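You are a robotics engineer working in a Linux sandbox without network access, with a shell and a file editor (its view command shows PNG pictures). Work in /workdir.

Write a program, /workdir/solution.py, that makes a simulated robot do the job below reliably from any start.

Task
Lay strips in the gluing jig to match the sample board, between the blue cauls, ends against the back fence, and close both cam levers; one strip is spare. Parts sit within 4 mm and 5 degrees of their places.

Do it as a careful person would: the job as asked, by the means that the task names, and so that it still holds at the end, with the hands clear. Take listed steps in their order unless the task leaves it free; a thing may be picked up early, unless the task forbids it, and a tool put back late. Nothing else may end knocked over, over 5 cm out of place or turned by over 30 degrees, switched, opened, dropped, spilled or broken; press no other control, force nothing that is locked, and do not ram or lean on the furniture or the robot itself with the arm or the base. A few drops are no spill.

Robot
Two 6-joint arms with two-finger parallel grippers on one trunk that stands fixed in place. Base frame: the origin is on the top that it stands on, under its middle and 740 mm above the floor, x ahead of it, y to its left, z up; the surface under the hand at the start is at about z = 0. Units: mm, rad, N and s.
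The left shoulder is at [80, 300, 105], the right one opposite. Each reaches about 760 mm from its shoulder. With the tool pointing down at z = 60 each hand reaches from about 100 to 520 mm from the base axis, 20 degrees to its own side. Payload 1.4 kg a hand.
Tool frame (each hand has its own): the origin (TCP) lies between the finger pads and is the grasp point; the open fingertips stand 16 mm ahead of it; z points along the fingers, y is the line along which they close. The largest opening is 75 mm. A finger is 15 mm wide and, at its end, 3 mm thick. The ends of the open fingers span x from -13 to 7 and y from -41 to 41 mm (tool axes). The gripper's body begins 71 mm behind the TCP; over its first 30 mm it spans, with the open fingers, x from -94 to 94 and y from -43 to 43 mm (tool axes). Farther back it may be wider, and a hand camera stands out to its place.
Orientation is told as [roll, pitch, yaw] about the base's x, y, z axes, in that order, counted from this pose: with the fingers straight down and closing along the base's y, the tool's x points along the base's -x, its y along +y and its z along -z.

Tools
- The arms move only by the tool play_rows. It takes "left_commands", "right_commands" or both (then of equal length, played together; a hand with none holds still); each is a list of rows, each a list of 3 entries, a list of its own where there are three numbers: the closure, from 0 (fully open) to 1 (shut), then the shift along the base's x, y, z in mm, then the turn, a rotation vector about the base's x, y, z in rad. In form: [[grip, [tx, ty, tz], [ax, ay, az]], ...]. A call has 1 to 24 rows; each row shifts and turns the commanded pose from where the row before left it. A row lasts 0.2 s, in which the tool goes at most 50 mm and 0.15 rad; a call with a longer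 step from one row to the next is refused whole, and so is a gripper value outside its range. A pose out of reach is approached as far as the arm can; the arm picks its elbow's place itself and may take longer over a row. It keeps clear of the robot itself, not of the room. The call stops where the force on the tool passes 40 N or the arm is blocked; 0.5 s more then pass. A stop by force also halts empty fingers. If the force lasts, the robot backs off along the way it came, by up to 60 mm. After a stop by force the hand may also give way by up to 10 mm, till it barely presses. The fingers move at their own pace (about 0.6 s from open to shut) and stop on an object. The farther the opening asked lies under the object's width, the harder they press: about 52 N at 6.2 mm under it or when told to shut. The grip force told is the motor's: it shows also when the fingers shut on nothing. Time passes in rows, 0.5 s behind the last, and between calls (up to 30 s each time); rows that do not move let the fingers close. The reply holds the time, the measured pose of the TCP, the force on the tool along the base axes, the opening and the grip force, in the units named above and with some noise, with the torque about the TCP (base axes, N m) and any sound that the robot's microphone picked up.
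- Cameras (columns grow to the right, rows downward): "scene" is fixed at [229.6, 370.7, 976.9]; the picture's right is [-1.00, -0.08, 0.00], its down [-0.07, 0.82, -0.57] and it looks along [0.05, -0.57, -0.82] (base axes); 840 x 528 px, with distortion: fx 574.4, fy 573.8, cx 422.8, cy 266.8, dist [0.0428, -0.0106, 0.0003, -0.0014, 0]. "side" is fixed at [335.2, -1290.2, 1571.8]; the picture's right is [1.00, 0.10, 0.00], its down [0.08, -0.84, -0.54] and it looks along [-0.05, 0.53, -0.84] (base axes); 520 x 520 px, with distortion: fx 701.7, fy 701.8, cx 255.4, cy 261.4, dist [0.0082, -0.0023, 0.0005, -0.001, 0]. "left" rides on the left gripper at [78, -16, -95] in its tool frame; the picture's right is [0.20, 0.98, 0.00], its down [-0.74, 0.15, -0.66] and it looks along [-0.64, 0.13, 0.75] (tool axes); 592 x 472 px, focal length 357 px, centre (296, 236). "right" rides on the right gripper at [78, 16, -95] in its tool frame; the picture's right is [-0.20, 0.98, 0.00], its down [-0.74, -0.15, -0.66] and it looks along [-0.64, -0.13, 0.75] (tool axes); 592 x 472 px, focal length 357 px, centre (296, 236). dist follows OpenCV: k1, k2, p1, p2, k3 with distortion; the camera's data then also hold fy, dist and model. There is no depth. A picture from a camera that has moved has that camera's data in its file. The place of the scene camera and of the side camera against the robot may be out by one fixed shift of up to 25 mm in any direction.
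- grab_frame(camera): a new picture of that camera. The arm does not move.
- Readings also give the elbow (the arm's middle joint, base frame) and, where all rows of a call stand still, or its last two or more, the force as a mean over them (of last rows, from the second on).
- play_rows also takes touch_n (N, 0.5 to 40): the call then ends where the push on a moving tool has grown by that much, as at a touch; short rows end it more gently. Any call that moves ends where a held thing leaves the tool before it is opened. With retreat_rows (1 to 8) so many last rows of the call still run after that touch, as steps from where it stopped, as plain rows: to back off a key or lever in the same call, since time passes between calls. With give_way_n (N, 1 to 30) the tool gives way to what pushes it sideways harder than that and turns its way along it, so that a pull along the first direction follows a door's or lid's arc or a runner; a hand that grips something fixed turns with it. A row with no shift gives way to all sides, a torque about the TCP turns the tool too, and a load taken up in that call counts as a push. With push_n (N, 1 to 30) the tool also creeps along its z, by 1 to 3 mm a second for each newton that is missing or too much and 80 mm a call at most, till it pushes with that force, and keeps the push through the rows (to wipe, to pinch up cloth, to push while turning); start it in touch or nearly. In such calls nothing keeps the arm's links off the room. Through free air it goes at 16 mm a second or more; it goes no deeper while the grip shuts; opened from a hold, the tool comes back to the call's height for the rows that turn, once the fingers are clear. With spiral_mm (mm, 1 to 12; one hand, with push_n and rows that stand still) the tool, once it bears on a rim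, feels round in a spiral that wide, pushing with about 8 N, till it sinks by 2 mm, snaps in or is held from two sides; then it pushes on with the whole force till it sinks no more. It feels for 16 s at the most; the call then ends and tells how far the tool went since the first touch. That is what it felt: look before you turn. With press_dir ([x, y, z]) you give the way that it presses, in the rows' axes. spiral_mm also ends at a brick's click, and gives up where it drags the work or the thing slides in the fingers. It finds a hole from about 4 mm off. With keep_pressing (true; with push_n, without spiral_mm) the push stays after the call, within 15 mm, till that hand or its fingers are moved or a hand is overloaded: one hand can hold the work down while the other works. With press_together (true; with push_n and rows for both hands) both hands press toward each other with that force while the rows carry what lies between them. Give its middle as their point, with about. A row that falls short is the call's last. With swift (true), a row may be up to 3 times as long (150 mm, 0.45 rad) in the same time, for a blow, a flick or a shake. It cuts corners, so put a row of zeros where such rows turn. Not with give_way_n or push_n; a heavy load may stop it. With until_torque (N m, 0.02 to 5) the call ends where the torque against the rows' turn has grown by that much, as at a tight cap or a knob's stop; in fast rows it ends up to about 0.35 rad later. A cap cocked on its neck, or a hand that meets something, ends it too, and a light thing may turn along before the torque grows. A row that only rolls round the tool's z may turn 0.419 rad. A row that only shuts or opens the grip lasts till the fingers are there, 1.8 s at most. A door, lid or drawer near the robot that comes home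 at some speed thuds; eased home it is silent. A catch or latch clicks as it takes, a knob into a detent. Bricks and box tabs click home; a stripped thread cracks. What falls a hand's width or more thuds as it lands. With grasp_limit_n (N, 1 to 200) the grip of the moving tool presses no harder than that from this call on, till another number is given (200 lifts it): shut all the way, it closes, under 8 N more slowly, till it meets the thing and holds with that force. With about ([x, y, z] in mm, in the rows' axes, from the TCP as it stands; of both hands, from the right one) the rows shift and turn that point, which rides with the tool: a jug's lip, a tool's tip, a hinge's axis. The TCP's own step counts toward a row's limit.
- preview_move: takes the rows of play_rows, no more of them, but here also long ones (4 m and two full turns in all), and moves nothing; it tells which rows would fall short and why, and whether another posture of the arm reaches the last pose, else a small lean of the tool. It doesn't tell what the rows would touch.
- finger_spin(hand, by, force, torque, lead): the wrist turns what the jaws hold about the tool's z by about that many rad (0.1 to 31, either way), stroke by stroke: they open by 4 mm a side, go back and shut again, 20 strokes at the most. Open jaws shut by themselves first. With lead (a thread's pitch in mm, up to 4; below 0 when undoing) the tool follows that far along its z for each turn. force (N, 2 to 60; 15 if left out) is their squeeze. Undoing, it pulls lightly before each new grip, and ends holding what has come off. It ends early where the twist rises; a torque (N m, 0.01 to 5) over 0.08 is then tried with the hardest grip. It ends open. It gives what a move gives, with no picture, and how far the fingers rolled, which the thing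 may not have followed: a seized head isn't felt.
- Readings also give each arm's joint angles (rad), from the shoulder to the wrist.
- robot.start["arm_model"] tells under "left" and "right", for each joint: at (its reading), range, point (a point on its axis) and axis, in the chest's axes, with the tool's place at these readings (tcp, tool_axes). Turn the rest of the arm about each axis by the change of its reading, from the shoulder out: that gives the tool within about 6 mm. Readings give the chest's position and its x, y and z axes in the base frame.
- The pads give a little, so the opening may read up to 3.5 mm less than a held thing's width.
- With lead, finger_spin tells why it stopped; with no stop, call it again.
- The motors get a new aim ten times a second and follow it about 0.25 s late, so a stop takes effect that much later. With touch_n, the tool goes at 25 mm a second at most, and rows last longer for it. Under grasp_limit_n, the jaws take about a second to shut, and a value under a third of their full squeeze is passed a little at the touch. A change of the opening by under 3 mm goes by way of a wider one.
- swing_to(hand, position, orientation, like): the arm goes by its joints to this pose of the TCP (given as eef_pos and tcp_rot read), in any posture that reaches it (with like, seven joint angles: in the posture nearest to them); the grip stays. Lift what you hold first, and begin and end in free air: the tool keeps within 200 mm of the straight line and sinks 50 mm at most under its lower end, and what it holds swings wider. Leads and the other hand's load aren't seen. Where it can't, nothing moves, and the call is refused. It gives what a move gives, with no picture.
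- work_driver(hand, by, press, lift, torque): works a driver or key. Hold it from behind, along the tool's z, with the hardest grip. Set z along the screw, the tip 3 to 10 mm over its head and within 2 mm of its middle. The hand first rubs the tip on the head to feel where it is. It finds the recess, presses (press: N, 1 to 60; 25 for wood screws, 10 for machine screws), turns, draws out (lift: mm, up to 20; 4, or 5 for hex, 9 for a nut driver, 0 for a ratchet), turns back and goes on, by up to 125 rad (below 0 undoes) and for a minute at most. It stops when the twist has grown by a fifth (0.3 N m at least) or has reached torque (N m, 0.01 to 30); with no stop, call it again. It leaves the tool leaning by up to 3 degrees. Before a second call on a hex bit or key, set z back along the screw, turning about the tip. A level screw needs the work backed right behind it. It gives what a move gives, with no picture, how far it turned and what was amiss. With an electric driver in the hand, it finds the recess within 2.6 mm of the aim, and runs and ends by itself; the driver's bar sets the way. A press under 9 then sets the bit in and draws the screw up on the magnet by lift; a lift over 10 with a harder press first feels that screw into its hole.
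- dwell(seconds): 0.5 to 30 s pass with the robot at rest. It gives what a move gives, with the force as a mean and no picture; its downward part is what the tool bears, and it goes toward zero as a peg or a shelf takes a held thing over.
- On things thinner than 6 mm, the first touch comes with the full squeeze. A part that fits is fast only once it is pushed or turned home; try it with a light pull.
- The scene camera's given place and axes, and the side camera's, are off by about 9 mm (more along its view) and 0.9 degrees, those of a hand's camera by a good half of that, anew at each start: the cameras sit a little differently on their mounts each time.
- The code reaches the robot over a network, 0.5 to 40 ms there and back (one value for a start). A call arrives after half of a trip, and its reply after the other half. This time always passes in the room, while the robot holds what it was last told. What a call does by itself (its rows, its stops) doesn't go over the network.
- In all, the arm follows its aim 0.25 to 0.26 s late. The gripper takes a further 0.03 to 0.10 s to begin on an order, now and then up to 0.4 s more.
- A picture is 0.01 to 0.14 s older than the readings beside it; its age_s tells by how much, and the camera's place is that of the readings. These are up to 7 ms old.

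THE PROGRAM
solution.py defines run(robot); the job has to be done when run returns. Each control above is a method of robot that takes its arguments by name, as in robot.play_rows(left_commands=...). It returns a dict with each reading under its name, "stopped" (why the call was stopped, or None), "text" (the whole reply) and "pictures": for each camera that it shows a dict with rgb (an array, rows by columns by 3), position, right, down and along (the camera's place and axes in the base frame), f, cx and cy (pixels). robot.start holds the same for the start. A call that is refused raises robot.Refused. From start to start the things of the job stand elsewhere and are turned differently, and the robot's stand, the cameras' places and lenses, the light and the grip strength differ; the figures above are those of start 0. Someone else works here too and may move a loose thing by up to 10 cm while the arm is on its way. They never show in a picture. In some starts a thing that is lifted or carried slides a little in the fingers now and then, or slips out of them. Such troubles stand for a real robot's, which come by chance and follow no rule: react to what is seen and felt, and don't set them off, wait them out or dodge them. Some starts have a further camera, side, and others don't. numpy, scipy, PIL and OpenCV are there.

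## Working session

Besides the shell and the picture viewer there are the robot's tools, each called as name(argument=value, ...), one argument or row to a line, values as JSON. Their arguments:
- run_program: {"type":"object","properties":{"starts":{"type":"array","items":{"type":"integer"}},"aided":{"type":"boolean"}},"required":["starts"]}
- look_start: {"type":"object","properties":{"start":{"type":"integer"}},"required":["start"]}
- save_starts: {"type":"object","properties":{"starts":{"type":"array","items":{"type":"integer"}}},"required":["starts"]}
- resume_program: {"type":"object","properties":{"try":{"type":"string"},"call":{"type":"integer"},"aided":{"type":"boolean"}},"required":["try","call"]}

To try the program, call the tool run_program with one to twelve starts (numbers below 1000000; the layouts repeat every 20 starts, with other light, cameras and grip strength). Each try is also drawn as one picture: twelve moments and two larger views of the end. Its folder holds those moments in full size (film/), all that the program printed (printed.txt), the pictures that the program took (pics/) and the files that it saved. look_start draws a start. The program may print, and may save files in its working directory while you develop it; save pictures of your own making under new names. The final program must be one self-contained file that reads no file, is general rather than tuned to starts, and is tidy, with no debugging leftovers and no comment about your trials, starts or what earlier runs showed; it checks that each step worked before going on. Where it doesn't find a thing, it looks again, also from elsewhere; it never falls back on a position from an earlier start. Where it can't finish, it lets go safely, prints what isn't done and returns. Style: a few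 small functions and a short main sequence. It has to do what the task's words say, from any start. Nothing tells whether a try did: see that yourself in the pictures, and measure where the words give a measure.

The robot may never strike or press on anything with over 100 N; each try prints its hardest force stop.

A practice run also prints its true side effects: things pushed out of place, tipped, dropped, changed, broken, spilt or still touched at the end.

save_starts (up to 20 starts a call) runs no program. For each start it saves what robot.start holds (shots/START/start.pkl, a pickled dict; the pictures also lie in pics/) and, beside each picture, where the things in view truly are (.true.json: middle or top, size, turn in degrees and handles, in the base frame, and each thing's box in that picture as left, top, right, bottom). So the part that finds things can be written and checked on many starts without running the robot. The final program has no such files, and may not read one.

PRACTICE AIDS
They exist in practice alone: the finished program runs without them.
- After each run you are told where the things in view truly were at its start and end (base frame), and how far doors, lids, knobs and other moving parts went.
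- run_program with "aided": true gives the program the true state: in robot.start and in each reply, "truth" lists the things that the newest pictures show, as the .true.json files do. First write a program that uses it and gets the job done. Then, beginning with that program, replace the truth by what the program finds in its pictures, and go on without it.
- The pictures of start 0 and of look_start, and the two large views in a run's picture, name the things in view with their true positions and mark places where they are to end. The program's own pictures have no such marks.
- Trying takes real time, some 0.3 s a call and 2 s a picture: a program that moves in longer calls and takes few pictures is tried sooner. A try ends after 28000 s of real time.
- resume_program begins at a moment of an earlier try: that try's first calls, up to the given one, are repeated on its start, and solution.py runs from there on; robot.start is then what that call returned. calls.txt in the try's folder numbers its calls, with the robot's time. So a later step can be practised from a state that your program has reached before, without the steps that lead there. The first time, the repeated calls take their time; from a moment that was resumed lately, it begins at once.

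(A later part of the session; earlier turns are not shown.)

```bash
cd /workdir/dev && cat models.py
```

```text
# ---------------------------------------------------------------- the things

LENGTH = 200
KINDS = {  # colour, width, height
    "caul": (BLUE, 20, 40), "maple": (PALE, 16, 22), "padauk": (RED, 16, 22),
    "narrow walnut": (BROWN, 16, 22), "wide walnut": (BROWN, 30, 22), "cherry": (BROWN, 34, 22),
}
STRIPE_TONES = {  # in the sample, counted from maple
    "maple": (0, 0, 0), "padauk": (.77, .5, -1.15), "cherry": (.4, .44, -.69),
    "wide walnut": (.3, .36, -1.13), "narrow walnut": (.3, .36, -1.13),
}
BOARD = 190
AXIS = np.outer(np.linspace(-90, 90, 37), [1, 0, 0])
# The jig's frame has its origin under the near cam's pivot, x toward the back fence, y toward the side fence.
BED, BACK_FENCE, SIDE_FENCE = 12, 152, 276
LEVER_OPEN, LEVER_SHUT, LEVER_LENGTH = -80 * DEG, -180 * DEG, 63.2


class Part(Body):
    """A strip or caul; its frame has x along it, z through its upper face and the origin in its middle."""

    def __init__(self, name, pose, on_side=False, askew=False):
        super().__init__(name, [], pose)
        self.on_side, self.askew, self.seated, self.nudges = on_side, askew, False, 0
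        self.rename(name)

    def rename(self, name):
        self.name, (self.colour, *sizes) = name, KINDS[name]
        self.width, self.height = sizes[::-1] if self.on_side else sizes
        self.shapes = [box(self.colour, *[(-size / 2, size / 2) for size in (LENGTH, self.width, self.height)])]

    def turn_frame(self, vector):
        """Turn the frame by a quarter or half turn; the part itself stays as it is."""
        axes = turn(vector)
        self.pose = self.pose @ frame([0, 0, 0], axes)
        self.doubt = np.kron(np.eye(2), axes.T) @ self.doubt @ np.kron(np.eye(2), axes)
        self.on_side ^= bool(abs(axes[2, 2]) < .5)
        self.rename(self.name)

    def face_up(self):
        self.turn_frame([-np.round(np.arctan2(*self.pose[2, 1:3]) / (90 * DEG)) * 90 * DEG, 0, 0])

    def lay_level(self, level):
        world = self.world()
        self.pose, self.parent = flat(*world[:2, 3], heading(world), level + self.height / 2), None
        self.doubt, self.askew = np.zeros((6, 6)), False
        self.loosen((3, 2, 0), (0, 0, 1))

    def unsettle(self, mm):
        """Allow for the part to be off by about so much in the ways that it is free to move."""
        return self.loosen((1.5 * mm, mm, mm * self.askew), (1.5 * mm * self.askew, .4 * mm * self.askew, .4 * mm))


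def make_jig(pose):
    """The jig and its two cam levers."""
    jig = Body("jig", [box(PLATE, (-64, 176), (-64, 300), (0, BED)),
                       box(PALE, (-64, 176), (SIDE_FENCE, 300), (BED, 40)),
                       box(PALE, (BACK_FENCE, 176), (41, SIDE_FENCE), (BED, 26))], pose)
    lever = [drum(PALE, -1.1, -16.9, 28, (15, 35)), box(PALE, (-12, 73.7), (-8.4, 8.4), (37.4, 45)),
             drum(RED, LEVER_LENGTH, 0, 8.9, (45, 80))]
    return [jig] + [Body("lever", lever, flat(x, 0, LEVER_OPEN), jig) for x in (0, 110)]


def make_sample(jig):
    """The sample board, x up its slope and z out of its face, and its stand behind the back fence."""
    stand = Body("stand", [box(PALE, (-89, 65), (-80, 80), (0, 30)), box(PALE, (-89, -54), (-80, 80), (30, 51)),
                           box(PALE, (30, 62), (-65, 65), (30, 150))], flat(365, 161), jig)
    board = [box(BROWN, (-100, 100), (-BOARD / 2, BOARD / 2), (-11, 11))]
    return [stand, Body("sample", board, frame([0, 0, 125], turn([0, -65 * DEG, 0])), stand)]


def make_fingers(tool, opening):
    tip = [(7.6, -.7, 11), (7.6, 2.2, 11), (-4, -.7, 11), (-4, 2, 11)]
    knee = [(7.3, -.3, -11.4), (7.3, 5.7, -11.4), (-23, -.3, -11.4)]
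    root = [(8.3, 4.6, -56.4), (8.3, 23.2, -56.4), (-65.8, 3.2, -56.4),
            (8.3, 4.6, -80), (8.3, 22.3, -80), (-75.8, 3.2, -80)]
    return Body("fingers", [Shape(DARK, np.add(corners, [0, opening / 2, 0]) * [1, side, 1])
                            for side in (-1, 1) for corners in (tip + knee, knee + root)], np.eye(4), tool)


# ---------------------------------------------------------------- finding things in a picture

CELL = 4
FLOOR = np.mgrid[-100:800:CELL, -900:900:CELL].transpose(1, 2, 0).astype(float)


def floor_map(view, image, z):
    """A picture's values as they lie on the level z, in the cells of FLOOR."""
    pixels = view.project(np.dstack([FLOOR, np.full(FLOOR.shape[:2], z)])).astype(np.float32)
    return cv2.remap(image, pixels, None, cv2.INTER_LINEAR)


def patch(length, width, yaw):
    """A filter that averages a floor map over a turned rectangle."""
    reach = int(np.hypot(length, width) / 2 / CELL) + 1
    x, y = np.mgrid[-reach:reach + 1, -reach:reach + 1] * CELL
    along, across = x * np.cos(yaw) + y * np.sin(yaw), y * np.cos(yaw) - x * np.sin(yaw)
    return (np.clip((length / 2 - abs(along)) / CELL + .5, 0, 1)
            * np.clip((width / 2 - abs(across)) / CELL + .5, 0, 1)).astype(np.float32)


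def ringed(length, width, ends, sides, yaw):
    """Filters for the mean over a rectangle, over the bands at its ends and over those at its sides."""
    size = len(patch(length + 2 * ends, width + 2 * sides, yaw))
    core, longer, wider = (np.pad(p, (size - len(p)) // 2) for p in (
        patch(length, width, yaw), patch(length + 2 * ends, width, yaw), patch(length, width + 2 * sides, yaw)))
    return [p / p.sum() for p in (core, longer - core, wider - core)]


def peaks(scores, yaws, least, count, apart):
    """The best places (x, y, yaw) in a stack of floor maps, one map for each yaw."""
    best, yaw = np.max(scores, 0), np.array(yaws)[np.argmax(scores, 0)]
    found = []
    while len(found) < count and best.max() > least:
        at = np.unravel_index(best.argmax(), best.shape)
        found.append((best[at], *FLOOR[at], yaw[at]))
        local = (FLOOR - FLOOR[at]) @ turn([0, 0, yaw[at]])[:2, :2]
        best[np.all(abs(local) < apart, axis=2)] = -1
    return found


def find_jig(view):
    """The jig and its levers, if the picture shows them."""
    plate = floor_map(view, view.odds[PLATE] + view.odds[PALE], BED)
    table = floor_map(view, view.odds[TABLE], 0)
    yaws, scores = np.arange(-30, 31, 10) * DEG, []
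    for yaw in yaws:
        core, ends, sides = ringed(240, 364, 28, 28, yaw)
        scores.append(cv2.filter2D(plate - table, -1, core) + cv2.filter2D(table, -1, (ends + sides) / 2))
    best, least = None, .5
    for _, x, y, yaw in peaks(scores, yaws, .5, 3, (50, 50)):
        bodies = make_jig(flat(x, y, yaw) @ flat(-56, -118))
        for mm, degrees in ((20, 6), (5, 1.5)):
            bodies[0].loosen((mm, mm, mm / 3), (degrees / 10, degrees / 10, degrees))
            count, share = fit(view, bodies, bodies[:1]).support(*bodies)
        if count > 100 and share > least:
            best, least = bodies, share
    return best


def read_sample(view, board):
    """The kinds of strip across the sample board, and by how much the next best reading is worse."""
    tones = np.array([view.tone_at(carry(board.world(), [(x, y, 11) for x in range(-60, 90, 5)]))
                      for y in np.arange(BOARD / 2 - .5, -BOARD / 2, -1)])
    tones -= np.median(tones[tones[:, 2] >= np.percentile(tones[:, 2], 80)], 0)
    readings = {0: [(0, [])]}
    for start in range(BOARD):
        for name, tone in STRIPE_TONES.items() if start in readings else ():
            end = start + KINDS[name][1]
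            off = (tones[start + 4:end - 4] - tone) / (.09, .3, .35)
            misfit = np.minimum(np.sum(off ** 2, 1), 9).mean() * (end - start) + 16 if end <= BOARD else np.inf
            longer = [(cost + misfit, names + [name]) for cost, names in readings[start]]
            readings[end] = sorted(readings.get(end, []) + longer)[:2]
    (best, names), (second, _) = readings[BOARD]
    return (second - best) * (best < 3.5 * BOARD), names


def cover(view, bodies, part, colours):
    """The mean odds of some colours where the picture should show a part, and the share of it in view."""
    points = carry(part.world(), np.mgrid[-.47:.47:40j, -.25:.25:2j, -.25:.25:2j].reshape(3, -1).T
                   * [LENGTH, part.width, part.height])
    pixels = view.project(points)
    pixels = pixels[view.inside(pixels)]
    pixels = pixels[view.cast(pixels, bodies)[1] == bodies.index(part)]
    return sum(view.odds_at(colour, pixels).sum() for colour in colours) / max(len(pixels), 1), len(pixels) / len(points)


def looks_real(view, outline, part):
    """Whether a fitted part has its own colour, sharp edges, an end, and bench on both sides."""
    filled, shown = cover(view, outline.bodies, part, [part.colour])
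    local = carry(inv(part.world()), outline.points)
    ends = [outline.support(part, where=way * local[:, 0] > LENGTH / 2 - 1) for way in (-1, 1)]
    end = max(share if count > 1 else 0 for count, share in ends)
    beside = []
    for way in (-1, 1):
        pixels = view.project(carry(part.world(), [(x, way * (part.width / 2 + d), -part.height / 2)
                                                   for x in range(-90, 91, 10) for d in (4, 8, 14, 22, 30)]))
        pixels = pixels[view.inside(pixels)]
        colours = view.cast(pixels, outline.bodies)[2]
        odds = view.odds_at(colours, pixels)[colours <= PLATE]
        beside.append(odds.mean() if len(odds) > 5 else 1)
    part.dbg = (outline.support(part)[1], filled, shown, end, min(beside), max(beside))
    return shown > .3 and filled > .4 and outline.support(part)[1] > .55 and end > .3 and min(beside) > .3


def backdrop(view, bodies):
    """Maps of the depth, the body and the colour that every third pixel should show."""
    pixels = np.mgrid[1:view.size[1]:3, 1:view.size[0]:3][::-1].transpose(1, 2, 0)
    return [values.reshape(pixels.shape[:2]) for values in view.cast(pixels.reshape(-1, 2), bodies)]


def best_cover(view, bodies, part, spread):
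    """The twist, of about this spread, after which a part covers most of its colour that the bodies leave open."""
    depth, _, colours = backdrop(view, bodies)
    odds = view.odds[:, 1::3, 1::3]
    gain = odds[part.colour] - np.take_along_axis(odds, colours[None], 0)[0]
    size = np.array([LENGTH, part.width, part.height])
    grids = [np.mgrid[-.5:.5:2j, -.25:.25:2j, -.25:.25:2j], np.mgrid[-.48:.48:25j, -.5:.5:2j, -.33:.33:3j],
             np.mgrid[-.48:.48:25j, -.33:.33:3j, -.5:.5:2j]]
    points = np.vstack([grid.reshape(3, -1).T for grid in grids])
    patches = np.sign(points) * (abs(points) > .49) * size.prod() / size / [4, 75, 75]
    start = inv(view.camera.world()) @ part.world()

    def merit(tries, _):
        axes = (start[:3, :3] @ Rotation.from_rotvec(tries[:, 3:] * spread[3:]).as_matrix()).transpose(0, 2, 1)
        seen = points * size @ axes + carry(start, tries[:, :3] * spread[:3])[:, None]
        far = np.maximum(seen[..., 2], 20)
        pixels = view.f * seen[..., :2] / far[..., None] + view.centre
        x, y = (np.clip(pixels[..., i] / 3, 0, gain.shape[1 - i] - 1).astype(int) for i in (0, 1))
        area = np.maximum(-np.sum(patches @ axes * seen, 2), 0) * start[2, 3] ** 2 / far ** 3
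        return np.sum(area * gain[y, x] * view.inside(pixels) * (far < depth[y, x] + 4), 1) / 40

    return climb(merit, np.zeros(6)) * spread


def relocate(view, bodies, part):
    """Look for a part farther afield than a fit does, and move it if its edges show better there."""
    held, askew = (35, 0, 5, 0, 8, 0), (20, 8, 8, 15, 3, 3)
    spread = np.multiply(held if part.parent else askew if part.askew else (35, 12, 0, 0, 0, 4), [1] * 3 + [DEG] * 3)
    step = best_cover(view, [body for body in bodies if body is not part], part, spread)
    if norm(step * [1, 1, 1, 20, 100, 100]) < 5:
        return False
    old = fit(view, bodies, [part]).merit(part), part.pose, part.doubt
    part.pose, part.doubt = part.pose @ twist(step), np.diag((spread / 4) ** 2)
    if fit(view, bodies, [part]).merit(part) > old[0] + 3:
        return True
    _, part.pose, part.doubt = old
    return False


def guess_places(view, bodies, names, levels):
    """Where the picture shows a strip's length of colour that the bodies don't explain, the likeliest first."""
    _, owner, colours = backdrop(view, bodies)
    fixtures = [index for index, body in enumerate(bodies) if body.name in ("stand", "sample", "fingers")]
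    yaws, guesses = np.arange(0, 180, 5) * DEG, []
    for name, level in product(names, levels):
        colour, width, height = KINDS[name]
        known = cv2.dilate(((colours == colour) | np.isin(owner, fixtures)).astype(np.uint8), np.ones((2, 2)))
        odds = view.odds[colour] * (1 - cv2.resize(known, tuple(view.size)))
        maps = [floor_map(view, odds, level + z) for z in (2, height / 2, height - 2)]
        solid = (np.min(maps, 0) + np.mean(maps, 0)) / 2
        if cv2.blur(solid, (3, 3)).max() > .5:
            filters = [ringed(LENGTH, width, 14, 8, yaw) for yaw in yaws]
            scores = [cv2.filter2D(solid, -1, core - .6 * ends - .6 * sides) for core, ends, sides in filters]
            guesses += [(score, name, flat(x, y, yaw, level + height / 2))
                        for score, x, y, yaw in peaks(scores, yaws, .2, 7, (150, 14))]
    return [guess[1:] for guess in sorted(guesses, key=lambda guess: -guess[0])]


def around(bodies, part):
    return [body for body in bodies
            if not isinstance(body, Part) or norm(body.world()[:3, 3] - part.world()[:3, 3]) < 230]


def find_parts(view, bodies):
    """The parts that a picture shows standing on the table, besides the known bodies."""
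    found = []
    for name, pose in guess_places(view, bodies, ("caul", "maple", "padauk", "narrow walnut", "wide walnut"), [0]):
        part = Part(name, pose).loosen((8, 3, 0), (0, 0, 2))
        near = around(bodies + found, part)
        if Solids(near).clearance(carry(pose, AXIS - [0, 0, 4])) < part.width / 2 - 5:
            continue
        if looks_real(view, fit(view, near + [part], [part]), part):
            top = view.tone_at(carry(part.pose, AXIS + [0, 0, part.height / 2]))
            if name == "wide walnut" and top @ (10.7, -1.6, 1.7) > 4.45:
                part.rename("cherry")
            found.append(part)
    return found


def find_stray(view, bodies, lost):
    """A lost part near its last place, however it lies and on whatever."""
    guesses = [pose for _, pose in guess_places(view, bodies, [lost.name], (0, BED + 2, 34))
               if norm(pose[:2, 3] - lost.pose[:2, 3]) < 170]
    best, most = None, 5
    for pose, on_side in product(guesses[:4], (False, True)):
        part = Part(lost.name, pose, on_side, askew=True)
        near = around(bodies, part)
        part.pose = pose @ twist(best_cover(view, near, part, np.array([14, 8, 8, 18 * DEG, 4 * DEG, 3 * DEG])))
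        outline = fit(view, near + [part], [part.loosen((5, 3, 5), (10, 2, 1.5))])
        if outline.merit(part) > most and looks_real(view, outline, part):
            best, most = part, outline.merit(part)
    return best


def read_lever(view, bodies, lever):
    """Turn a lever to the angle at which the picture shows it; true if it does."""
    best, most = lever.pose, 5
    for angle in np.linspace(LEVER_OPEN, LEVER_SHUT, 6):
        lever.pose, lever.doubt = flat(*lever.pose[:2, 3], angle), np.zeros((6, 6))
        merit = fit(view, bodies, [lever.loosen(degrees=(0, 0, 7))]).merit(lever)
        if merit > most:
            best, most = lever.pose, merit
    lever.pose = best
    return most > 5
```

```bash
cd /workdir/dev && cat arm.py bench.py
```

```text
# ---------------------------------------------------------------- the arms

JOINTS = [0, 1, 3, 4, 5, 6]
LEADS = np.array([[-.3, -.95, -.8, -.65, -.45, -.65], [.3, .85, .5, .5, .45, .65]]) * DEG  # against joint friction
SLACK = np.array([.08, .08, .08, .15, .15, .3]) * DEG  # joint errors too small to correct
DOWN = frame([0, 0, 0], np.diag([-1., 1, -1]))
LOCAL_ERROR = np.r_[[1.] * 3, [.3 * DEG] * 3]  # what joint offsets and a shift don't explain
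FINGERTIP = 13.5


class Setback(Exception):
    """A step didn't work out."""


def hand_pose(place, yaw=0.0, lean=0.0, roll=0.0):
    """The tool pointing down, then leaning forward and rolled to the left, seen along its heading."""
    return frame(place, turn([0, 0, yaw]) @ turn([roll, 0, 0]) @ turn([0, -lean, 0])) @ DOWN


def shifted(pose, x=0, y=0, z=0):
    return frame([x, y, z]) @ pose


def between(one, two):
    """The twist that takes one pose to another."""
    step = inv(one) @ two
    return np.r_[step[:3, 3], turn_of(step)]


class Arm:
    """One arm, with a running estimate of how its true pose differs from its readings."""

    def __init__(self, robot, side):
        model = robot.start["arm_model"][side]
        chest = frame(robot.start["chest position"], np.transpose(robot.start["chest axes"]))
        self.robot, self.side, self.reply = robot, side, robot.start
        self.zero, self.limits, points, axes = (np.array(model[key])[JOINTS] for key in ("at", "range", "point", "axis"))
        self.points, self.axes = carry(chest, points), axes @ chest[:3, :3].T / norm(axes, axis=1)[:, None]
        self.tip = chest @ frame(model["tcp"], Rotation.from_matrix(np.transpose(model["tool_axes"])).as_matrix())
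        self.base = self.points[0] * [1, 1, 0]
        s = 1 if side == "right" else -1
        mount = [[-.203 * s, .979, 0], [-.738, -.153 * s, -.657], [-.643, -.133 * s, .754]]
        self.tool = Body("tool", [], np.eye(4))
        self.camera = Body("camera", [], frame([77.5, 16.4 * s, -95], Rotation.from_matrix(np.transpose(mount)).as_matrix()),
                           self.tool).loosen((4, 4, 4), (.5, .5, .5))
        self.error = np.zeros(15)  # joint offsets, a shift, and a local twist of the tool
        self.doubt = np.diag(np.r_[np.array([1, 1, 1, 2, 2, 2]) * DEG, 15, 15, 15, LOCAL_ERROR] ** 2)
        self.aim, self.opening, self.held = self.joints(), 75, None
        self.tucked = self.solve(hand_pose(self.base + [250, 0, 165], 0, 10 * DEG))[0]
        self.seen_at = self.tucked
        slope = self.slope(self.solve(hand_pose(self.base + [300, 0, 100]))[0])[:3]
        gain = self.doubt @ slope.T @ inv(slope @ self.doubt @ slope.T + 36 * np.eye(3))
        self.doubt -= gain @ slope @ self.doubt
        self.tool.pose = self.pose()

    def read(self, name):
        return np.array(self.reply[f"{self.side}_{name}"])

    def joints(self):
        return self.read("joint angles")[JOINTS]

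    def chain(self, joints):
        """The tool's pose at these joint angles, and each joint's axis and a point on it."""
        pose, lines = np.eye(4), []
        for axis, point, angle in zip(self.axes, self.points, joints - self.zero):
            lines.append((pose[:3, :3] @ axis, carry(pose, point)))
            axes = turn(axis * angle)
            pose = pose @ frame(point - axes @ point, axes)
        return pose @ self.tip, np.array(lines)

    def pose(self, joints=None, error=None):
        """Where the tool truly is at these readings."""
        joints, error = self.joints() if joints is None else joints, self.error if error is None else error
        return frame(error[6:9]) @ self.chain(joints + error[:6])[0] @ twist(error[9:])

    def slope(self, joints):
        """How the tool's pose changes with each of the errors."""
        pose = self.pose(joints)
        return np.array([between(pose, self.pose(joints, self.error + step)) for step in 1e-4 * np.eye(15)]).T / 1e-4

    def solve(self, pose):
        """The readings that bring the tool nearest to a pose, and whether they reach it."""
        goal = frame(-self.error[6:9]) @ pose @ inv(twist(self.error[9:]))
        x, y = goal[:2, 3] - self.base[:2]
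        joints = np.array([np.arctan2(y, x) * self.axes[0, 2], .3, 1.3, 1.3, np.pi / 2, 0])
        low, high = (self.limits + [2.5 * DEG, -2.5 * DEG]).T
        low[2] = 26 * DEG
        for _ in range(30):
            now, lines = self.chain(joints + self.error[:6])
            miss = np.r_[goal[:3, 3] - now[:3, 3], 150 * turn_of(goal @ inv(now))]
            slope = np.c_[np.cross(lines[:, 0], now[:3, 3] - lines[:, 1]), 150 * lines[:, 0]]
            pull = slope @ miss
            slope[((joints <= low) & (pull < 0)) | ((joints >= high) & (pull > 0))] = 0
            step = np.linalg.solve(slope @ slope.T + (50 + 20 * norm(miss)) * np.eye(6), slope @ miss)
            joints = np.clip(joints + step / max(1, 2 * abs(step).max()), low, high)
            if abs(step).max() < 2e-4:
                break
        return joints, norm(miss) < 1

    def expect(self):
        """Let what is known of the local error fade with the way gone since the last picture."""
        keep = np.r_[np.ones(9), np.full(6, np.exp(-norm(self.joints() - self.seen_at) / .8))]
        self.error, self.seen_at = self.error * keep, self.joints()
        self.doubt = self.doubt * np.outer(keep, keep) + np.diag((1 - keep ** 2) * np.r_[np.zeros(9), LOCAL_ERROR] ** 2)
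        self.doubt[9:, 9:] += np.diag(LOCAL_ERROR ** 2) / 10
        self.place_tool()

    def place_tool(self):
        """Put the tool's body where the readings say, with the doubt that goes with them."""
        slope = self.slope(self.joints())
        self.tool.pose, self.tool.doubt = self.pose(), slope @ self.doubt @ slope.T

    def learn(self):
        """Take over what a picture has told of the tool's body."""
        slope = self.slope(self.joints())
        before = slope @ self.doubt @ slope.T
        gain = self.doubt @ slope.T @ inv(before)
        for _ in range(2):
            self.error = self.error + gain @ between(self.pose(), self.tool.pose)
        self.doubt = self.doubt - gain @ (before - self.tool.doubt) @ gain.T

    def sync(self):
        """Make the present pose the commanded one."""
        self.aim = self.joints()
        try:
            self.reply = self.robot.swing_to(hand=self.side, position=list(self.read("eef_pos")),
                                             orientation=list(self.read("tcp_rot")))
        except self.robot.Refused:
            pass
        self.tool.pose = self.pose()

    def play(self, aims, **options):
        """Send the joint aims, one for each row."""
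        poses = [self.chain(aim)[0] for aim in [self.aim, *aims]]
        rows = []
        for one, two in zip(poses, poses[1:]):
            shift, spin = two[:3, 3] - one[:3, 3], turn_of(two @ inv(one))
            count = int(max(norm(shift) / 49, norm(spin) / .148)) + 1
            rows += [[1 - self.opening / 75, list(shift / count), list(spin / count)]] * count
        for i in range(0, len(rows), 24):
            self.reply = self.robot.play_rows(**{f"{self.side}_commands": rows[i:i + 24]}, **options)
            trouble = self.reply["stopped"] or ("out of reach" in self.reply["text"] and "out of reach")
            if trouble:
                self.sync()
                raise Setback(f"the {self.side} arm: {trouble}")
        self.aim, self.tool.pose = aims[-1], self.pose()

    def follow(self, path, step=35):
        """Go through joint readings, at most so many mm a row, leading each joint by its friction."""
        path = np.array([self.joints(), *path])
        path = np.vstack([np.linspace(a, b, 6, endpoint=False) for a, b in zip(path, path[1:])] + [path[-1]])
        places, change = np.array([self.chain(joints)[0][:3, 3] for joints in path]), np.diff(path, axis=0)
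        elbow_pace = .07 * np.maximum(path[1:, 2] - 10 * DEG, 8 * DEG)  # a nearly straight elbow strays if hurried
        legs = np.max([norm(np.diff(places, axis=0), axis=1) / step, norm(change, axis=1) * 240 / step,
                       abs(change[:, 2]) / elbow_pace], 0)
        count = int(legs.sum() * 1.2) + 1
        share = np.arange(1, count + 1) / count
        times = (share - np.sin(2 * np.pi * share) / 30) * legs.sum()
        goals = np.array([np.interp(times, np.r_[0, legs.cumsum()], joint) for joint in path.T]).T
        lead, start, aims = np.clip(self.aim - path[0], *(2.2 * LEADS)), path[0], []
        for goal in goals:
            lead = np.where(goal > start + SLACK, np.maximum(lead, LEADS[1]), lead)
            lead = np.where(goal < start - SLACK, np.minimum(lead, LEADS[0]), lead)
            start = np.where(abs(goal - start) > SLACK, goal, start)
            aims.append(np.clip(start + lead, *self.limits.T))
        self.play(aims + aims[-1:] * (3 if path[-1, 2] < 45 * DEG else 1))

    def move(self, pose, within=None, step=20):
        """Go straight to a pose, and correct till the tool is within so many mm of it."""
        start = self.pose()
        change = between(start, pose)
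        count = int(norm(change[:3]) / 20) + 1
        path = [self.solve(start @ twist(change * k / count))[0] for k in range(1, count + 1)]
        self.follow(path, step)
        for _ in range(4 if within else 0):
            if norm(between(self.pose(), self.pose(path[-1])) * [1, 1, 1, 50, 50, 50]) > within:
                self.follow(path[-1:], step)

    def shove(self, shift):
        """Move the aim on by a shift, so that the soft arm presses that way; give how far the tool went."""
        start = self.pose()
        change = self.solve(frame(shift) @ start)[0] - self.solve(start)[0]
        self.play([np.clip(self.aim + change * share, *self.limits.T) for share in (.33, .67, 1, 1)])
        return (self.pose()[:3, 3] - start[:3, 3]) @ shift / norm(shift)

    def grip(self, opening, **options):
        """Set the fingers and give the width that they come to."""
        self.opening = float(np.clip(opening, 0, 75))
        self.play([self.aim] * 4, **options)
        return float(self.read("width"))


# ---------------------------------------------------------------- the bench as the robot knows it

def skin(shapes):
    return np.vstack([shape.edges[::6, :3] for shape in shapes] + [shape.corners for shape in shapes])


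HAND = [box(DARK, (-94, 12), (-45, 45), (-101, -71)), box(DARK, (12, 98), (-36, 36), (-115, -75)),
        box(DARK, (-75, 30), (-45, 45), (-240, -101))]
HAND_SKIN = np.vstack([shape.edges[::12, :3] for shape in HAND] + [shape.corners for shape in HAND])


def hand_points(opening, held=None):
    """Points all over the gripper and what it holds, in the tool's frame."""
    shapes = make_fingers(None, opening).shapes
    fingers = [Shape(DARK, np.r_[tip.corners + [0, 0, 2.5], root.corners]) for tip, root in (shapes[:2], shapes[2:])]
    return np.vstack([HAND_SKIN, skin(fingers)] + ([carry(held.pose, skin(held.shapes))] if held else []))


class Bench:
    """The arms, the jig, the sample and the parts, each as it was last seen."""

    def __init__(self, robot):
        self.robot, self.arms = robot, [Arm(robot, side) for side in ("left", "right")]
        self.jig, self.levers, self.sample, self.parts, self.lost = None, [], [], [], []
        self.fixed_cameras = [name for name in ("scene", "side") if name in robot.start["pictures"]]
        self.cameras, self.calibrated, self.working = {}, set(), None
        posts = [drum(DARK, *arm.base[:2], 52, (0, 200)) for arm in self.arms] + [drum(DARK, 0, 0, 58, (0, 400))]
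        self.posts = Body("robot", posts, np.eye(4))

    def bodies(self):
        return ([self.jig] if self.jig else []) + self.levers + self.sample + self.parts

    def other(self, arm):
        return self.arms[arm is self.arms[0]]

    def obstacles(self, arm, but, table):
        """All that an arm could run into, but for one part, with the table's top at some level."""
        other = self.other(arm)
        hand = Body("hand", HAND + make_fingers(None, other.read("width")).shapes, other.pose())
        table = Body("table", [box(TABLE, (-900, 900), (-1500, 1500), (-999, table))], np.eye(4))
        return Solids([body for body in [self.posts, hand, table] + self.bodies() if body is not but])

    def strain(self, arm, poses):
        """How awkward the worst of these poses is for an arm; endless if out of reach or too near the robot."""
        worst = 0
        for pose in poses:
            if Solids([self.posts]).clearance(carry(pose, HAND_SKIN)) < 25:
                return np.inf
            joints, reached = arm.solve(pose)
            if not reached:
                return np.inf
            worst = max(worst, max(0, 45 - joints[2] / DEG) ** 2 / 20 + max(0, abs(joints[5]) / DEG - 90) / 15)
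        return worst

    def easiest(self, arm, options):
        """Of several lists of poses, the one that an arm reaches best; earlier ones are preferred."""
        return options[np.argmin([self.strain(arm, poses) + k / 4 for k, poses in enumerate(options)])]

    # ------------------------------------------------------------ looking

    def hand_view(self, arm):
        picture = self.robot.grab_frame(camera=arm.side)["pictures"][arm.side]
        arm.expect()
        view = View(dict(picture, rgb=picture["rgb"][:405]), arm.camera)
        view.fingers = make_fingers(arm.tool, arm.read("width"))
        view.classify(self.bodies() + [view.fingers])
        return view

    def fixed_view(self, name):
        picture = self.robot.grab_frame(camera=name)["pictures"][name]
        axes = Rotation.from_matrix(np.transpose([picture[key] for key in ("right", "down", "along")])).as_matrix()
        view = View(picture, self.cameras.get(name) or Body(name, [], frame(picture["position"], axes)))
        view.classify(self.bodies())
        return view

    def calibrate(self, arm):
        """Find the hand camera's place on the gripper from where it sees the fingers."""
        for opening in (35, 75):
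            arm.grip(opening)
            view = self.hand_view(arm)
            view.odds[DARK] = np.clip((-.25 - view.tone[..., 2]) / .3, 0, 1) * (abs(view.tone[..., 0] - .1) < .25)
            view.odds[TABLE] = 1 - view.odds[DARK]
            fit(view, [view.fingers], [arm.camera])
        self.calibrated.add(arm)

    def align(self, arm, view, movers, subject):
        """Fit the hand and the movers to a picture, looking farther afield for the subject."""
        bodies, before = self.bodies() + [view.fingers], {body: (body.pose, body.doubt) for body in movers}

        def fit_anew():
            arm.place_tool()
            for body in before:
                body.pose, body.doubt = before[body]
            return fit(view, bodies, [arm.tool, *movers])

        outline = fit_anew()
        count, share = outline.support(self.jig)
        if count > 100 and share < .45:
            arm.doubt[9:, 9:] += np.diag(6 * LOCAL_ERROR) ** 2
            outline = fit_anew()
        if subject and relocate(view, bodies, subject):
            before[subject] = subject.pose, subject.doubt
            outline = fit_anew()
        if outline.support(*self.bodies())[1] > .4:
            arm.learn()
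        arm.place_tool()
        return outline

    def look(self, arm, at=None, also=(), search=False):
        """Take a picture with the hand; correct the hand and the things in it, and note parts that are gone."""
        view = self.hand_view(arm)
        bodies = self.bodies() + [view.fingers]
        shown = {part: cover(view, bodies, part, [])[1] for part in self.parts if not part.seated}
        movers = [*also, *(part.unsettle(1) for part in shown if shown[part] > .1 or part is at)]
        view.outline = self.align(arm, view, movers, at)

        def missing(body):
            count, share = view.outline.support(body)
            return count > 25 and share < .35

        for lever in filter(missing, self.levers):
            read_lever(view, bodies, lever)
        gone = [part for part in shown if shown[part] > .35 and part.parent is None and missing(part)]
        self.lose(*gone)
        if gone or search:
            self.parts += find_parts(view, self.bodies() + [view.fingers])
        return view

    def lose(self, *parts):
        for part in parts:
            self.parts.remove(part)
            self.lost.append(Part(part.name, flat(*part.world()[:2, 3], heading(part.world()), 15)))

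    def survey(self, name):
        """Take a picture with a fixed camera, and bring the list of parts up to date."""
        view = self.fixed_view(name)
        if name not in self.cameras:
            seen = find_jig(view)
            if seen is None:
                return None
            view.camera.pose = self.jig.pose @ inv(seen[0].pose) @ view.camera.pose
            self.cameras[name] = view.camera.loosen((10, 10, 10), (.5, .5, .5))
            view.classify(self.bodies())
        fit(view, self.bodies(), [view.camera])
        self.lose(*(part for part in self.parts if not part.seated and cover(view, self.bodies(), part, [TABLE])[0] > .6))
        self.parts += [part.unsettle(4) for part in find_parts(view, self.bodies())]
        return view

    # ------------------------------------------------------------ moving

    def travel(self, arm, pose, margin=22):
        """Go to a pose on the shortest way that keeps clear, drawing the arm in where needed."""
        points = np.r_[hand_points(arm.opening, arm.held), hand_points(arm.read("width"))]
        obstacles, ends = self.obstacles(arm, arm.held, 30), (arm.joints(), arm.solve(pose)[0])
        drawn = [[q + share * (arm.tucked - q) * [0, 1, 1, 1, 1, 0] for share in (0, .25, .5, .75, 1)] for q in ends]
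        ways = [np.array([ends[0], one, two, ends[1]]) for one, two in product(*drawn)]
        ways.sort(key=lambda way: norm(np.diff(way, axis=0), axis=1).sum())

        @cache
        def room_at(*joints):
            return obstacles.clearance(carry(arm.pose(np.array(joints)), points))

        def spare(way):
            steps = np.vstack([np.linspace(a, b, int(norm(b - a) / .07) + 1, endpoint=False)
                               for a, b in zip(way, way[1:])])
            return min(room_at(*q) - min(margin, *(room_at(*end) - 3 + 40 * norm(q - end) for end in ends))
                       for q in steps)

        way = next((way for way in ways if spare(way) >= 0), None)
        arm.follow((max(ways, key=spare) if way is None else way)[1:])

    def park(self, arm, bearing=35, out=200):
        """Raise a hand so many degrees to the arm's own side and so far out."""
        outward = flat(*arm.base[:2], bearing * DEG * np.sign(arm.base[1]))
        self.travel(arm, outward @ hand_pose([out, 0, 175], 0, 7 * DEG))

    def use(self, arm):
        """Get the other arm out of the way and this one ready."""
        if self.working is not arm:
            self.park(self.other(arm))
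            self.working = arm
        if arm not in self.calibrated:
            self.park(arm, -55, 300)
            self.calibrate(arm)
            self.look(arm)
```

```bash
cd /workdir/dev && cat skills.py
```

```text
# ---------------------------------------------------------------- looking for parts

class Unfinished(Exception):
    """The job can't be brought to its end."""


def look_over(bench, arm, pose, **options):
    """Look at a place from well above, facing either way along its x."""
    views = [[pose @ flat(0, 0, yaw) @ hand_pose([0, 0, 0], lean=lean * DEG) @ frame([64, 0, -125])]
             for lean in (-12, 5, 22) for yaw in (0, np.pi)]
    bench.travel(arm, *bench.easiest(arm, views))
    return bench.look(arm, **options)


def hunt(bench, arm, lost):
    """Look for a part round its last place, till two pictures agree on how it lies."""
    part, arm.opening = None, 75
    for along, yaw in ((0, 90), (0, 0), (90, 90), (0, 45), (-90, 90), (0, 135), (0, 90)):
        middle = flat(*part.pose[:2, 3], heading(part.pose), 20) if part else lost.pose @ flat(along, 0)
        view = look_over(bench, arm, middle @ flat(0, 0, yaw * DEG), at=part)
        if part in bench.parts and looks_real(view, view.outline, part):
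            part.face_up()
            level = BED * (Solids([bench.jig]).clearance(part.pose[None, :3, 3] * [1, 1, 0] + [0, 0, 6]) < 0)
            if np.all(abs(part.pose[2] - [0, 0, 1, level + part.height / 2]) < [.04, .2, 1, 5]):
                part.lay_level(level)
            return
        bench.parts = [other for other in bench.parts if other is not part]
        part = find_stray(view, bench.bodies() + [view.fingers], lost)
        bench.parts += [part] if part else []


def look_around(bench, slot):
    """Look for the part that a slot needs, step by step from more places."""
    main, helper = bench.arms
    yield
    bench.use(main)
    for bearing in (-60, 50):
        bench.park(main, bearing)
        yield from map(bench.survey, bench.fixed_cameras)
    for lost in [part for part in bench.lost if part.name == slot.name] + [slot]:
        bench.lost = [part for part in bench.lost if part is not lost]
        arm = min(bench.arms, key=lambda arm: norm(lost.pose[:3, 3] - arm.base))
        bench.use(arm)
        yield hunt(bench, arm, lost)
    for arm, bearings in ((main, (90, 60, 30, 0, -30, -60)), (helper, (-60, -30, 0))):
        for bearing in bearings:
            bench.use(arm)
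            arm.opening = 0
            bench.park(arm, bearing, 260)
            yield bench.look(arm, search=True)


# ---------------------------------------------------------------- taking parts up and putting them down

def backed(pose, mm):
    return pose @ frame([0, 0, -mm])


GRASPS = sorted((abs(back) / 25 + abs(lean - 3) / 8 + abs(roll) / 3 + flip / 3, flip, back, lean * DEG, roll * DEG)
                for flip in (0, np.pi) for back in range(-80, 81, 20)
                for lean in (-18, -10, 0, 10, 18, 26) for roll in range(-30, 31, 10))


def plan_grasp(bench, arm, part, goal):
    """The cost of the easiest grasp that reaches a part, keeps clear and can bring it to the goal, and that grasp."""
    obstacles, best = bench.obstacles(arm, part, -5), (np.inf, None)
    hands = {extra: hand_points(part.width + extra) for extra in (28, 20, 15, 11)}
    for cost, flip, back, lean, roll in GRASPS:
        tips = max(part.height - 16, 4) if part.height > 30 or part.askew else max(part.height - 18, 4)
        tips = max(tips, 3 + (part.width / 2 + 10) * abs(np.sin(roll)))
        if cost >= best[0] or tips + part.width / 2 * abs(np.sin(roll)) > part.height - 4:
            continue
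        grip = hand_pose([-back, 0, tips - part.height / 2 + FINGERTIP], 0, lean, roll)
        pose = part.pose @ flat(0, 0, flip) @ grip
        if norm(backed(pose, 140)[:2, 3] - arm.base[:2]) > 560:
            continue
        room, extra = max((min(extra / 2, obstacles.clearance(carry(pose, hands[extra])) + 2), extra) for extra in hands)
        cost += max(0, 9 - room) ** 2 / 8
        if room > 1 and cost < best[0]:
            ends = [] if goal is None else [goal @ flat(-12, 0) @ hand_pose(grip[:3, 3], 0, lean)]
            cost += bench.strain(arm, [pose, backed(pose, 45), *ends])
            best = min(best, (cost, (flip, grip, part.width + extra)), key=lambda plan: plan[0])
    return best


def approach(bench, arm, part, goal):
    """Bring the open fingers over a part, looking at it till it is where they expect it; give the grasp's pose."""
    for back, height in ((40, 85), (0, 42), (0, 42), (0, 42)):
        grasp = plan_grasp(bench, arm, part, goal)[1]
        if grasp is None:
            raise Setback(f"no grasp reaches the {part.name}")
        flip, grip, opening = grasp
        part.turn_frame([0, 0, flip])
        planned, arm.opening = part.pose, 75 if back else opening
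        bench.travel(arm, planned @ grip @ frame([back, 0, -height]))
        view = bench.look(arm, at=part.unsettle(2.5), search=bool(back))
        if part not in bench.parts or view.outline.support(part)[1] < .35:
            bench.lose(*{part} & set(bench.parts))
            raise Setback(f"the {part.name} isn't where it was")
        if not back and norm(between(planned, part.pose) * [.5, 1, 1, 20, 100, 100]) < 6:
            break
    return part.pose @ grip


def grasp(bench, arm, part, goal):
    """Close the fingers on a part, and check by their width that it is what it seemed."""
    pose = approach(bench, arm, part, goal)
    arm.move(backed(pose, 28), within=2)
    arm.move(pose, within=2.5)
    opening, width = arm.opening, arm.grip(0) + .7
    if abs(width - part.width) > 2 and abs(width - part.height) < 2:
        part.on_side ^= True
        part.rename(part.name)
    if abs(width - part.width) > 2:
        arm.grip(opening + 4)
        alike = [name for name, kind in KINDS.items() if kind[0] == part.colour and abs(kind[1] - width) < 2]
        part.rename(*alike) if alike else bench.lose(part)
        raise Setback(f"what the fingers closed on is {width:.0f} mm wide")
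    local = inv(arm.pose()) @ part.pose
    along = local[:3, 0] * [1, 0, 1] / norm(local[[0, 2], 0])
    part.pose = frame(local[:3, 3] * [1, 0, 1], np.transpose([along, [0, 1, 0], np.cross(along, [0, 1, 0])]))
    part.doubt = np.diag([0, 0, 9, 0, 1e-3, 0]) * part.askew
    part.parent, part.askew, arm.held = arm.tool, False, part


def check_hold(bench, arm):
    """See how the held part sits in the fingers."""
    if arm.read("width") < arm.held.width - 4:
        raise Setback(f"the {arm.held.name} has slipped out")
    bench.look(arm, at=arm.held.loosen((3, .4, 1.5), (.7, 2, .4)))


def pick(bench, arm, part, goal):
    bench.use(arm)
    grasp(bench, arm, part, goal)
    arm.move(shifted(backed(arm.pose(), 20), z=35))
    check_hold(bench, arm)


def lower(bench, arm, goal):
    """Bring the held part to just above a goal, checking twice how it sits in the fingers."""
    part = arm.held
    bench.travel(arm, shifted(goal, z=50) @ inv(part.pose))
    check_hold(bench, arm)
    arm.move(shifted(goal, z=42) @ inv(part.pose), within=3)
    arm.move(shifted(goal, z=5) @ inv(part.pose), within=2)
    check_hold(bench, arm)


def let_go(arm, level):
    """Open just enough to leave the held part where it stands, and draw the fingers out."""
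    part, arm.held = arm.held, None
    part.lay_level(level)
    arm.grip(part.width + 7)
    arm.move(shifted(arm.pose(), z=48))


def free_spots(bench, part):
    """Free places on the table that both arms reach, the best first."""
    obstacles, spots = Solids([body for body in [bench.posts] + bench.bodies() if body is not part]), []
    for x, y, yaw in product(range(120, 481, 20), range(-280, 281, 20), range(0, 360, 15)):
        spot = flat(x, y, yaw * DEG, part.height / 2)
        away = [norm(spot[:3, 3] - arm.base) for arm in bench.arms]
        if 180 < min(away) and max(away) < 520:
            room = obstacles.clearance(carry(spot, AXIS * 1.1)) - part.width / 2
            spots += [(sum(np.maximum(away, 380)) / 30 - min(room, 35) / 3, len(spots), spot)] * int(room > 10)
    return [spot for *_, spot in sorted(spots)]


def set_aside(bench, arm):
    """Put the held part down on the table, where the main arm can take it up."""
    part, main = arm.held, bench.arms[0]
    obstacles, points = bench.obstacles(arm, part, -9), hand_points(part.width + 7)
    for spot in free_spots(bench, part):
        pose = spot @ inv(part.pose)
        if obstacles.clearance(carry(pose, points)) > 4 and bench.strain(arm, [pose]) < 2 \
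                and plan_grasp(bench, main, Part(part.name, spot), None)[0] < 9:
            lower(bench, arm, spot)
            arm.move(shifted(spot, z=-1) @ inv(part.pose), step=10)
            return let_go(arm, 0)
    raise Unfinished(f"there is no free place for the {part.name}")


def hand_over(bench, giver, goal):
    """Pass a part that lay on its side to the other hand, which takes it by its proper sides."""
    part, taker = giver.held, bench.other(giver)
    way = np.sign(taker.base[1])
    if taker not in bench.calibrated:
        bench.use(taker)
    bench.use(giver)
    meetings = [[frame([x, 0, 165], turn([way * 45 * DEG, 0, 0])) @ inv(part.pose)] for x in (330, 290, 370)]
    bench.travel(giver, *bench.easiest(giver, meetings))
    check_hold(bench, giver)
    upright = Part(part.name, part.world(), on_side=True, askew=True).unsettle(4)
    upright.turn_frame([-way * 90 * DEG, 0, 0])
    bench.parts[bench.parts.index(part)], bench.working = upright, None
    try:
        grasp(bench, taker, upright, goal)
    except Setback:
        bench.parts = [other for other in bench.parts if other is not upright] + [part]
        taker.move(backed(taker.pose(), 50))
        raise
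    giver.held = None
    giver.grip(part.width + 25)
    giver.move(backed(giver.pose(), 60))
    bench.use(taker)
    check_hold(bench, taker)


def fingertips(pose, place, lean=0.0, roll=0.0):
    """The tool's pose that puts the shut fingertips at a place in some frame."""
    return backed(pose @ hand_pose(place, 0, lean * DEG, roll * DEG), FINGERTIP)


def drag(bench, arm, part, shift):
    """Press the shut fingers on a part's top and drag it by a shift."""
    tips = [[fingertips(flat(0, 0, heading(part.pose) + flip), [0, 0, part.height / 2], lean)]
            for lean in (0, -10, -20, 15) for flip in (0, np.pi)]
    place = frame(part.pose[:3, 3])
    tip = inv(place) @ bench.easiest(arm, [[place @ pose] for pose, in tips])[0]
    arm.opening = 0
    bench.travel(arm, shifted(place @ tip, z=35))
    bench.look(arm, also=[part.unsettle(1)] if part.seated else [])
    arm.move(shifted(frame(part.pose[:3, 3]) @ tip, z=6), within=2)
    arm.move(shifted(arm.pose(), z=-7))
    arm.shove([0, 0, -8])
    gone = 0
    for _ in range(int(norm(shift) / 6) + 5):
        if gone < norm(shift):
            gone += arm.shove(6 * shift / norm(shift))
    arm.move(shifted(arm.pose(), z=45))


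def work_free(bench, part):
    """Drag a part that no grasp reaches toward where there is most room."""
    arm = min(bench.arms, key=lambda arm: norm(part.pose[:3, 3] - arm.base))
    obstacles = Solids([body for body in [bench.posts] + bench.bodies() if body is not part])
    shifts = [carry(flat(0, 0, heading(part.pose) + k * 45 * DEG), [35, 0, 0]) for k in range(8)]
    axis = carry(part.pose, AXIS * 1.1 + [0, 0, 2])

    def merit(shift):
        room = [min(obstacles.clearance(axis + shift * share), part.width / 2 + 14) for share in (.3, .6, 1)]
        return sum(room) - max(400, norm(part.pose[:3, 3] + shift - arm.base)) / 3

    shift = max(shifts, key=merit)
    bench.use(arm)
    drag(bench, arm, part, shift)
    part.pose = frame(shift) @ part.pose
    bench.lose(part)
    hunt(bench, arm, bench.lost.pop())


def fetch(bench, slot, laid):
    """Take up a part of the kind that a slot needs: a stray one first, else the handiest."""
    main, helper = bench.arms
    for _ in look_around(bench, slot):
        parts = [part for part in bench.parts if part.name == slot.name and part not in laid]
        parts = [part for part in parts if part.askew or part.pose[2, 3] > part.height / 2 + 5] or parts
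        plans = []
        for part in parts:
            for arm in (helper, main) if part.on_side else (main, helper):
                direct, goal = (arm is main) != part.on_side, slot.pose if arm is main and not part.on_side else None
                if direct or min((plan[0] for plan in plans), default=np.inf) > 9:
                    plans.append((plan_grasp(bench, arm, part, goal)[0] + 9 * (not direct), arm, part, goal))
        cost, arm, part, goal = min(plans, key=lambda plan: plan[0], default=[None] * 4)
        if part:
            part.seated = False
            return pick(bench, arm, part, goal) if cost < np.inf else work_free(bench, part)
    raise Unfinished(f"no {slot.name} was found")


# ---------------------------------------------------------------- filling the jig

def make_slots(jig, names):
    """Where each part is to lie, from the side fence on, and how wide a gap the fingers need beside it."""
    slots, y, beside = [], SIDE_FENCE, 28
    for name in ["caul", *names, "caul"]:
        _, width, height = KINDS[name]
        slots.append(Part(name, jig.pose @ flat(BACK_FENCE - LENGTH / 2, y - width / 2, 0, BED + height / 2)))
        slots[-1].gap = 10 if height > beside + 14 else 13 + (beside - height + 18) / 4
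        y, beside = y - width, height
    return slots


def offset(part, slot):
    """How far a part lies from a slot: along it, across it, and in degrees."""
    local = inv(slot.pose) @ part.world()
    return np.array([*local[:2, 3], (heading(local) / DEG + 90) % 180 - 90])


def laid_parts(bench, slots):
    """The parts that lie in or just beside their slots, from the side fence on."""
    laid = []
    for slot in slots:
        fitting = [part for part in bench.parts if part.name == slot.name and part not in laid
                   and not (part.parent or part.askew or part.on_side)
                   and np.all(abs(offset(part, slot) + [12, 15, 0]) < [26, 21, 10])]
        if not fitting:
            break
        laid.append(max(fitting, key=lambda part: offset(part, slot)[1]))
    return laid


def lay(bench, arm, slot):
    """Lower the held part beside its slot, slide it against the back fence and let go."""
    part = arm.held
    bench.use(arm)
    lower(bench, arm, slot.pose @ flat(-12, -slot.gap))
    arm.move(slot.pose @ flat(4, -slot.gap) @ inv(part.pose), step=8)
    gone = 0
    for _ in range(6):
        last, gone = gone, arm.shove(5 * slot.pose[:3, 0])
        if _ and last + gone < 3.5 and offset(part, slot)[0] > -4:
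            break
    let_go(arm, BED)
    part.pose = slot.pose @ flat(0, offset(part, slot)[1])
    arm.grip(0)
    bench.look(arm, at=part)


def push_sideways(bench, arm, part, slot):
    """Push a laid part against its neighbour with the tips of the shut fingers."""
    short, side, skew = offset(part, slot)
    roll, wide = 15 * (part.width < part.height), part.width / 2 + 3
    way = [(side - 9, part.height + 14), (side - 9, part.height + 8), (side - 8, 5), (2, 5), (-6, 6), (-9, 60)]
    poses = bench.easiest(arm, [[fingertips(slot.pose, [min(short, 0) - 5, y - wide, z - part.height / 2], lean, roll)
                                 for y, z in way] for lean in (0, -10, -20)])
    arm.opening = 0
    bench.travel(arm, poses[0])
    arm.move(poses[1], within=2.5)
    arm.move(poses[2], within=2.5)
    arm.move(poses[3], step=8)
    arm.shove(5 * slot.pose[:3, 1])
    arm.move(poses[4])
    arm.move(poses[5])


def inspect(bench, arm, part, slot):
    """Look across the jig at a part that should now sit in its slot, so that the ends of all show well."""
    part.pose, part.doubt, part.seated, arm.opening = slot.pose, np.zeros((6, 6)), False, 0
    others = [other.loosen((2, 0, 0)) for other in bench.parts if other.seated]
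    views = [[slot.pose @ flat(0, 0, yaw * DEG) @ hand_pose([-25, 0, 85])] for yaw in (90, -90)]
    bench.travel(arm, *bench.easiest(arm, views))
    bench.look(arm, at=part.unsettle(2), also=others)
    part.seated = abs(offset(part, slot)[1]) < 4 and abs(offset(part, slot)[2]) < 2


def seat_step(bench, arm, laid, slots):
    """Push or drag one laid part that isn't home yet; true if there is none."""
    for part, slot in zip(laid, slots):
        if part.seated:
            part.pose = slot.pose @ flat(min(offset(part, slot)[0], 0), 0)
        short = -offset(part, slot)[0]
        if part.nudges < 5 and (short > 2.5 or not part.seated):
            part.nudges += 1
            bench.use(arm)
            if part.seated:
                drag(bench, arm, part, (short + 3) * slot.pose[:3, 0])
            else:
                push_sideways(bench, arm, part, slot)
            inspect(bench, arm, part, slot)
            return False
    return True


def fill_step(bench, slots):
    """Do the next thing that filling the jig needs; true once all slots are right."""
    main, laid = bench.arms[0], laid_parts(bench, slots)
    holder = next((arm for arm in bench.arms if arm.held), None)
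    if holder:
        slot = slots[len(laid)]
        if holder.held.on_side:
            hand_over(bench, holder, None if holder is main else slot.pose)
        elif holder is main and holder.held.name == slot.name:
            lay(bench, main, slot)
        else:
            set_aside(bench, holder)
    elif seat_step(bench, main, laid, slots):
        if len(laid) == len(slots):
            return True
        knocked = [lever for lever in bench.levers if lever_angle(lever) < LEVER_OPEN - 20 * DEG]
        swing_step(bench, knocked[0], LEVER_OPEN) if knocked else fetch(bench, slots[len(laid)], laid)
    return False


# ---------------------------------------------------------------- the levers

def lever_angle(lever):
    return (heading(lever.pose) + 1.5 * np.pi) % (2 * np.pi) - 1.5 * np.pi


def swing_step(bench, lever, goal):
    """Swing a lever to an angle by its handle; true once it is seen there."""
    arm, pivot = bench.arms[0], bench.jig.pose @ frame(lever.pose[:3, 3])
    bench.use(arm)
    arm.opening = 75
    view = look_over(bench, arm, pivot @ flat(-25, -25, 0, 50))
    seen, angle = read_lever(view, view.outline.bodies, lever), lever_angle(lever)
    if seen and abs(angle - goal) < 5 * DEG:
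        return True
    angles = np.linspace(angle, goal + 9 * DEG * np.sign(goal - (LEVER_OPEN + LEVER_SHUT) / 2), 9)
    arc = bench.easiest(arm, [[pivot @ flat(0, 0, at) @ hand_pose([LEVER_LENGTH, 0, 76], yaw * DEG) for at in angles]
                              for yaw in (130, 100, 160, 70, 40)])
    arm.opening = 45
    bench.travel(arm, shifted(arc[0], z=45))
    bench.look(arm, also=[lever.loosen(degrees=(0, 0, 2))])
    arm.move(shifted(arc[0], z=26), within=3)
    arm.move(arc[0], within=3)
    if arm.grip(0) > 12:
        lever.pose = flat(*lever.pose[:2, 3], goal)
        arm.follow([arm.solve(pose)[0] for pose in arc[1:]], step=8)
        arm.sync()
    arm.grip(45)
    arm.move(shifted(arm.pose(), z=45))
    return False


# ---------------------------------------------------------------- the job

def recover(bench):
    """After a setback, let go of what isn't to be carried, lift the hands, and look for a part that slipped."""
    for arm in bench.arms:
        slipped = arm.held if arm.held and arm.grip(0) < arm.held.width - 4 else None
        if slipped:
            bench.lose(slipped)
            arm.held = None
        elif not arm.held and arm.opening == 0 and arm.read("width") > 8:
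            arm.grip(arm.read("width") + 20)
        if arm.pose()[2, 3] < 90:
            arm.move(backed(arm.pose(), 50))
        if slipped:
            bench.use(arm)
            hunt(bench, arm, bench.lost[-1])


def keep_at(bench, step, what, tries):
    """Repeat a step till it says that nothing is left to do."""
    troubled = False
    for _ in range(tries):
        try:
            if troubled:
                recover(bench)
            troubled = False
            if step():
                return
        except Setback as trouble:
            print("setback:", trouble)
            troubled = True
    raise Unfinished(what)


def set_up(bench):
    """Find the jig, make the arm nearer to it the main one, and tie that arm's camera to the jig."""
    for arm in bench.arms:
        arm.sync()
    seen = next(filter(None, (find_jig(bench.fixed_view(name)) for name in bench.fixed_cameras)), None)
    if seen is None:
        raise Unfinished("the jig wasn't found")
    jig, *levers = make_jig(flat(*seen[0].pose[:2, 3], heading(seen[0].pose)))
    bench.jig, bench.levers, bench.sample = jig, levers, make_sample(jig)
    bench.arms.sort(key=lambda arm: norm(carry(jig.pose, [52, 130, 0]) - arm.base))
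    main = bench.working = bench.arms[0]
    bench.park(bench.other(main))
    bench.travel(main, jig.pose @ hand_pose([10, 130, 130], lean=5 * DEG))
    bench.calibrate(main)
    bench.look(main, also=[jig.loosen((16, 16, 0), (0, 0, 1))])


def sample_views(bench):
    yield from filter(None, map(bench.survey, bench.fixed_cameras))
    for y in (161, 100, 220):
        bench.travel(bench.arms[0], bench.jig.pose @ hand_pose([190, y, 250], lean=35 * DEG))
        yield bench.look(bench.arms[0])


def study_sample(bench):
    """The strips of the sample board, read from as many places as it takes to be sure."""
    votes = Counter()
    for view in sample_views(bench):
        margin, names = read_sample(view, bench.sample[1])
        votes[tuple(names)] += margin
        if 2 * max(votes.values()) - sum(votes.values()) > 60:
            break
    return max(votes, key=votes.get)


def run(robot):
    bench = Bench(robot)
    try:
        set_up(bench)
        slots = make_slots(bench.jig, study_sample(bench))
        keep_at(bench, lambda: fill_step(bench, slots), "the jig isn't filled", 70)
        for lever in bench.levers:
            keep_at(bench, lambda: swing_step(bench, lever, LEVER_SHUT), "a lever isn't shut", 5)
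        bench.park(bench.arms[0])
        print("done")
    except Unfinished as reason:
        print("not done:", reason)
```

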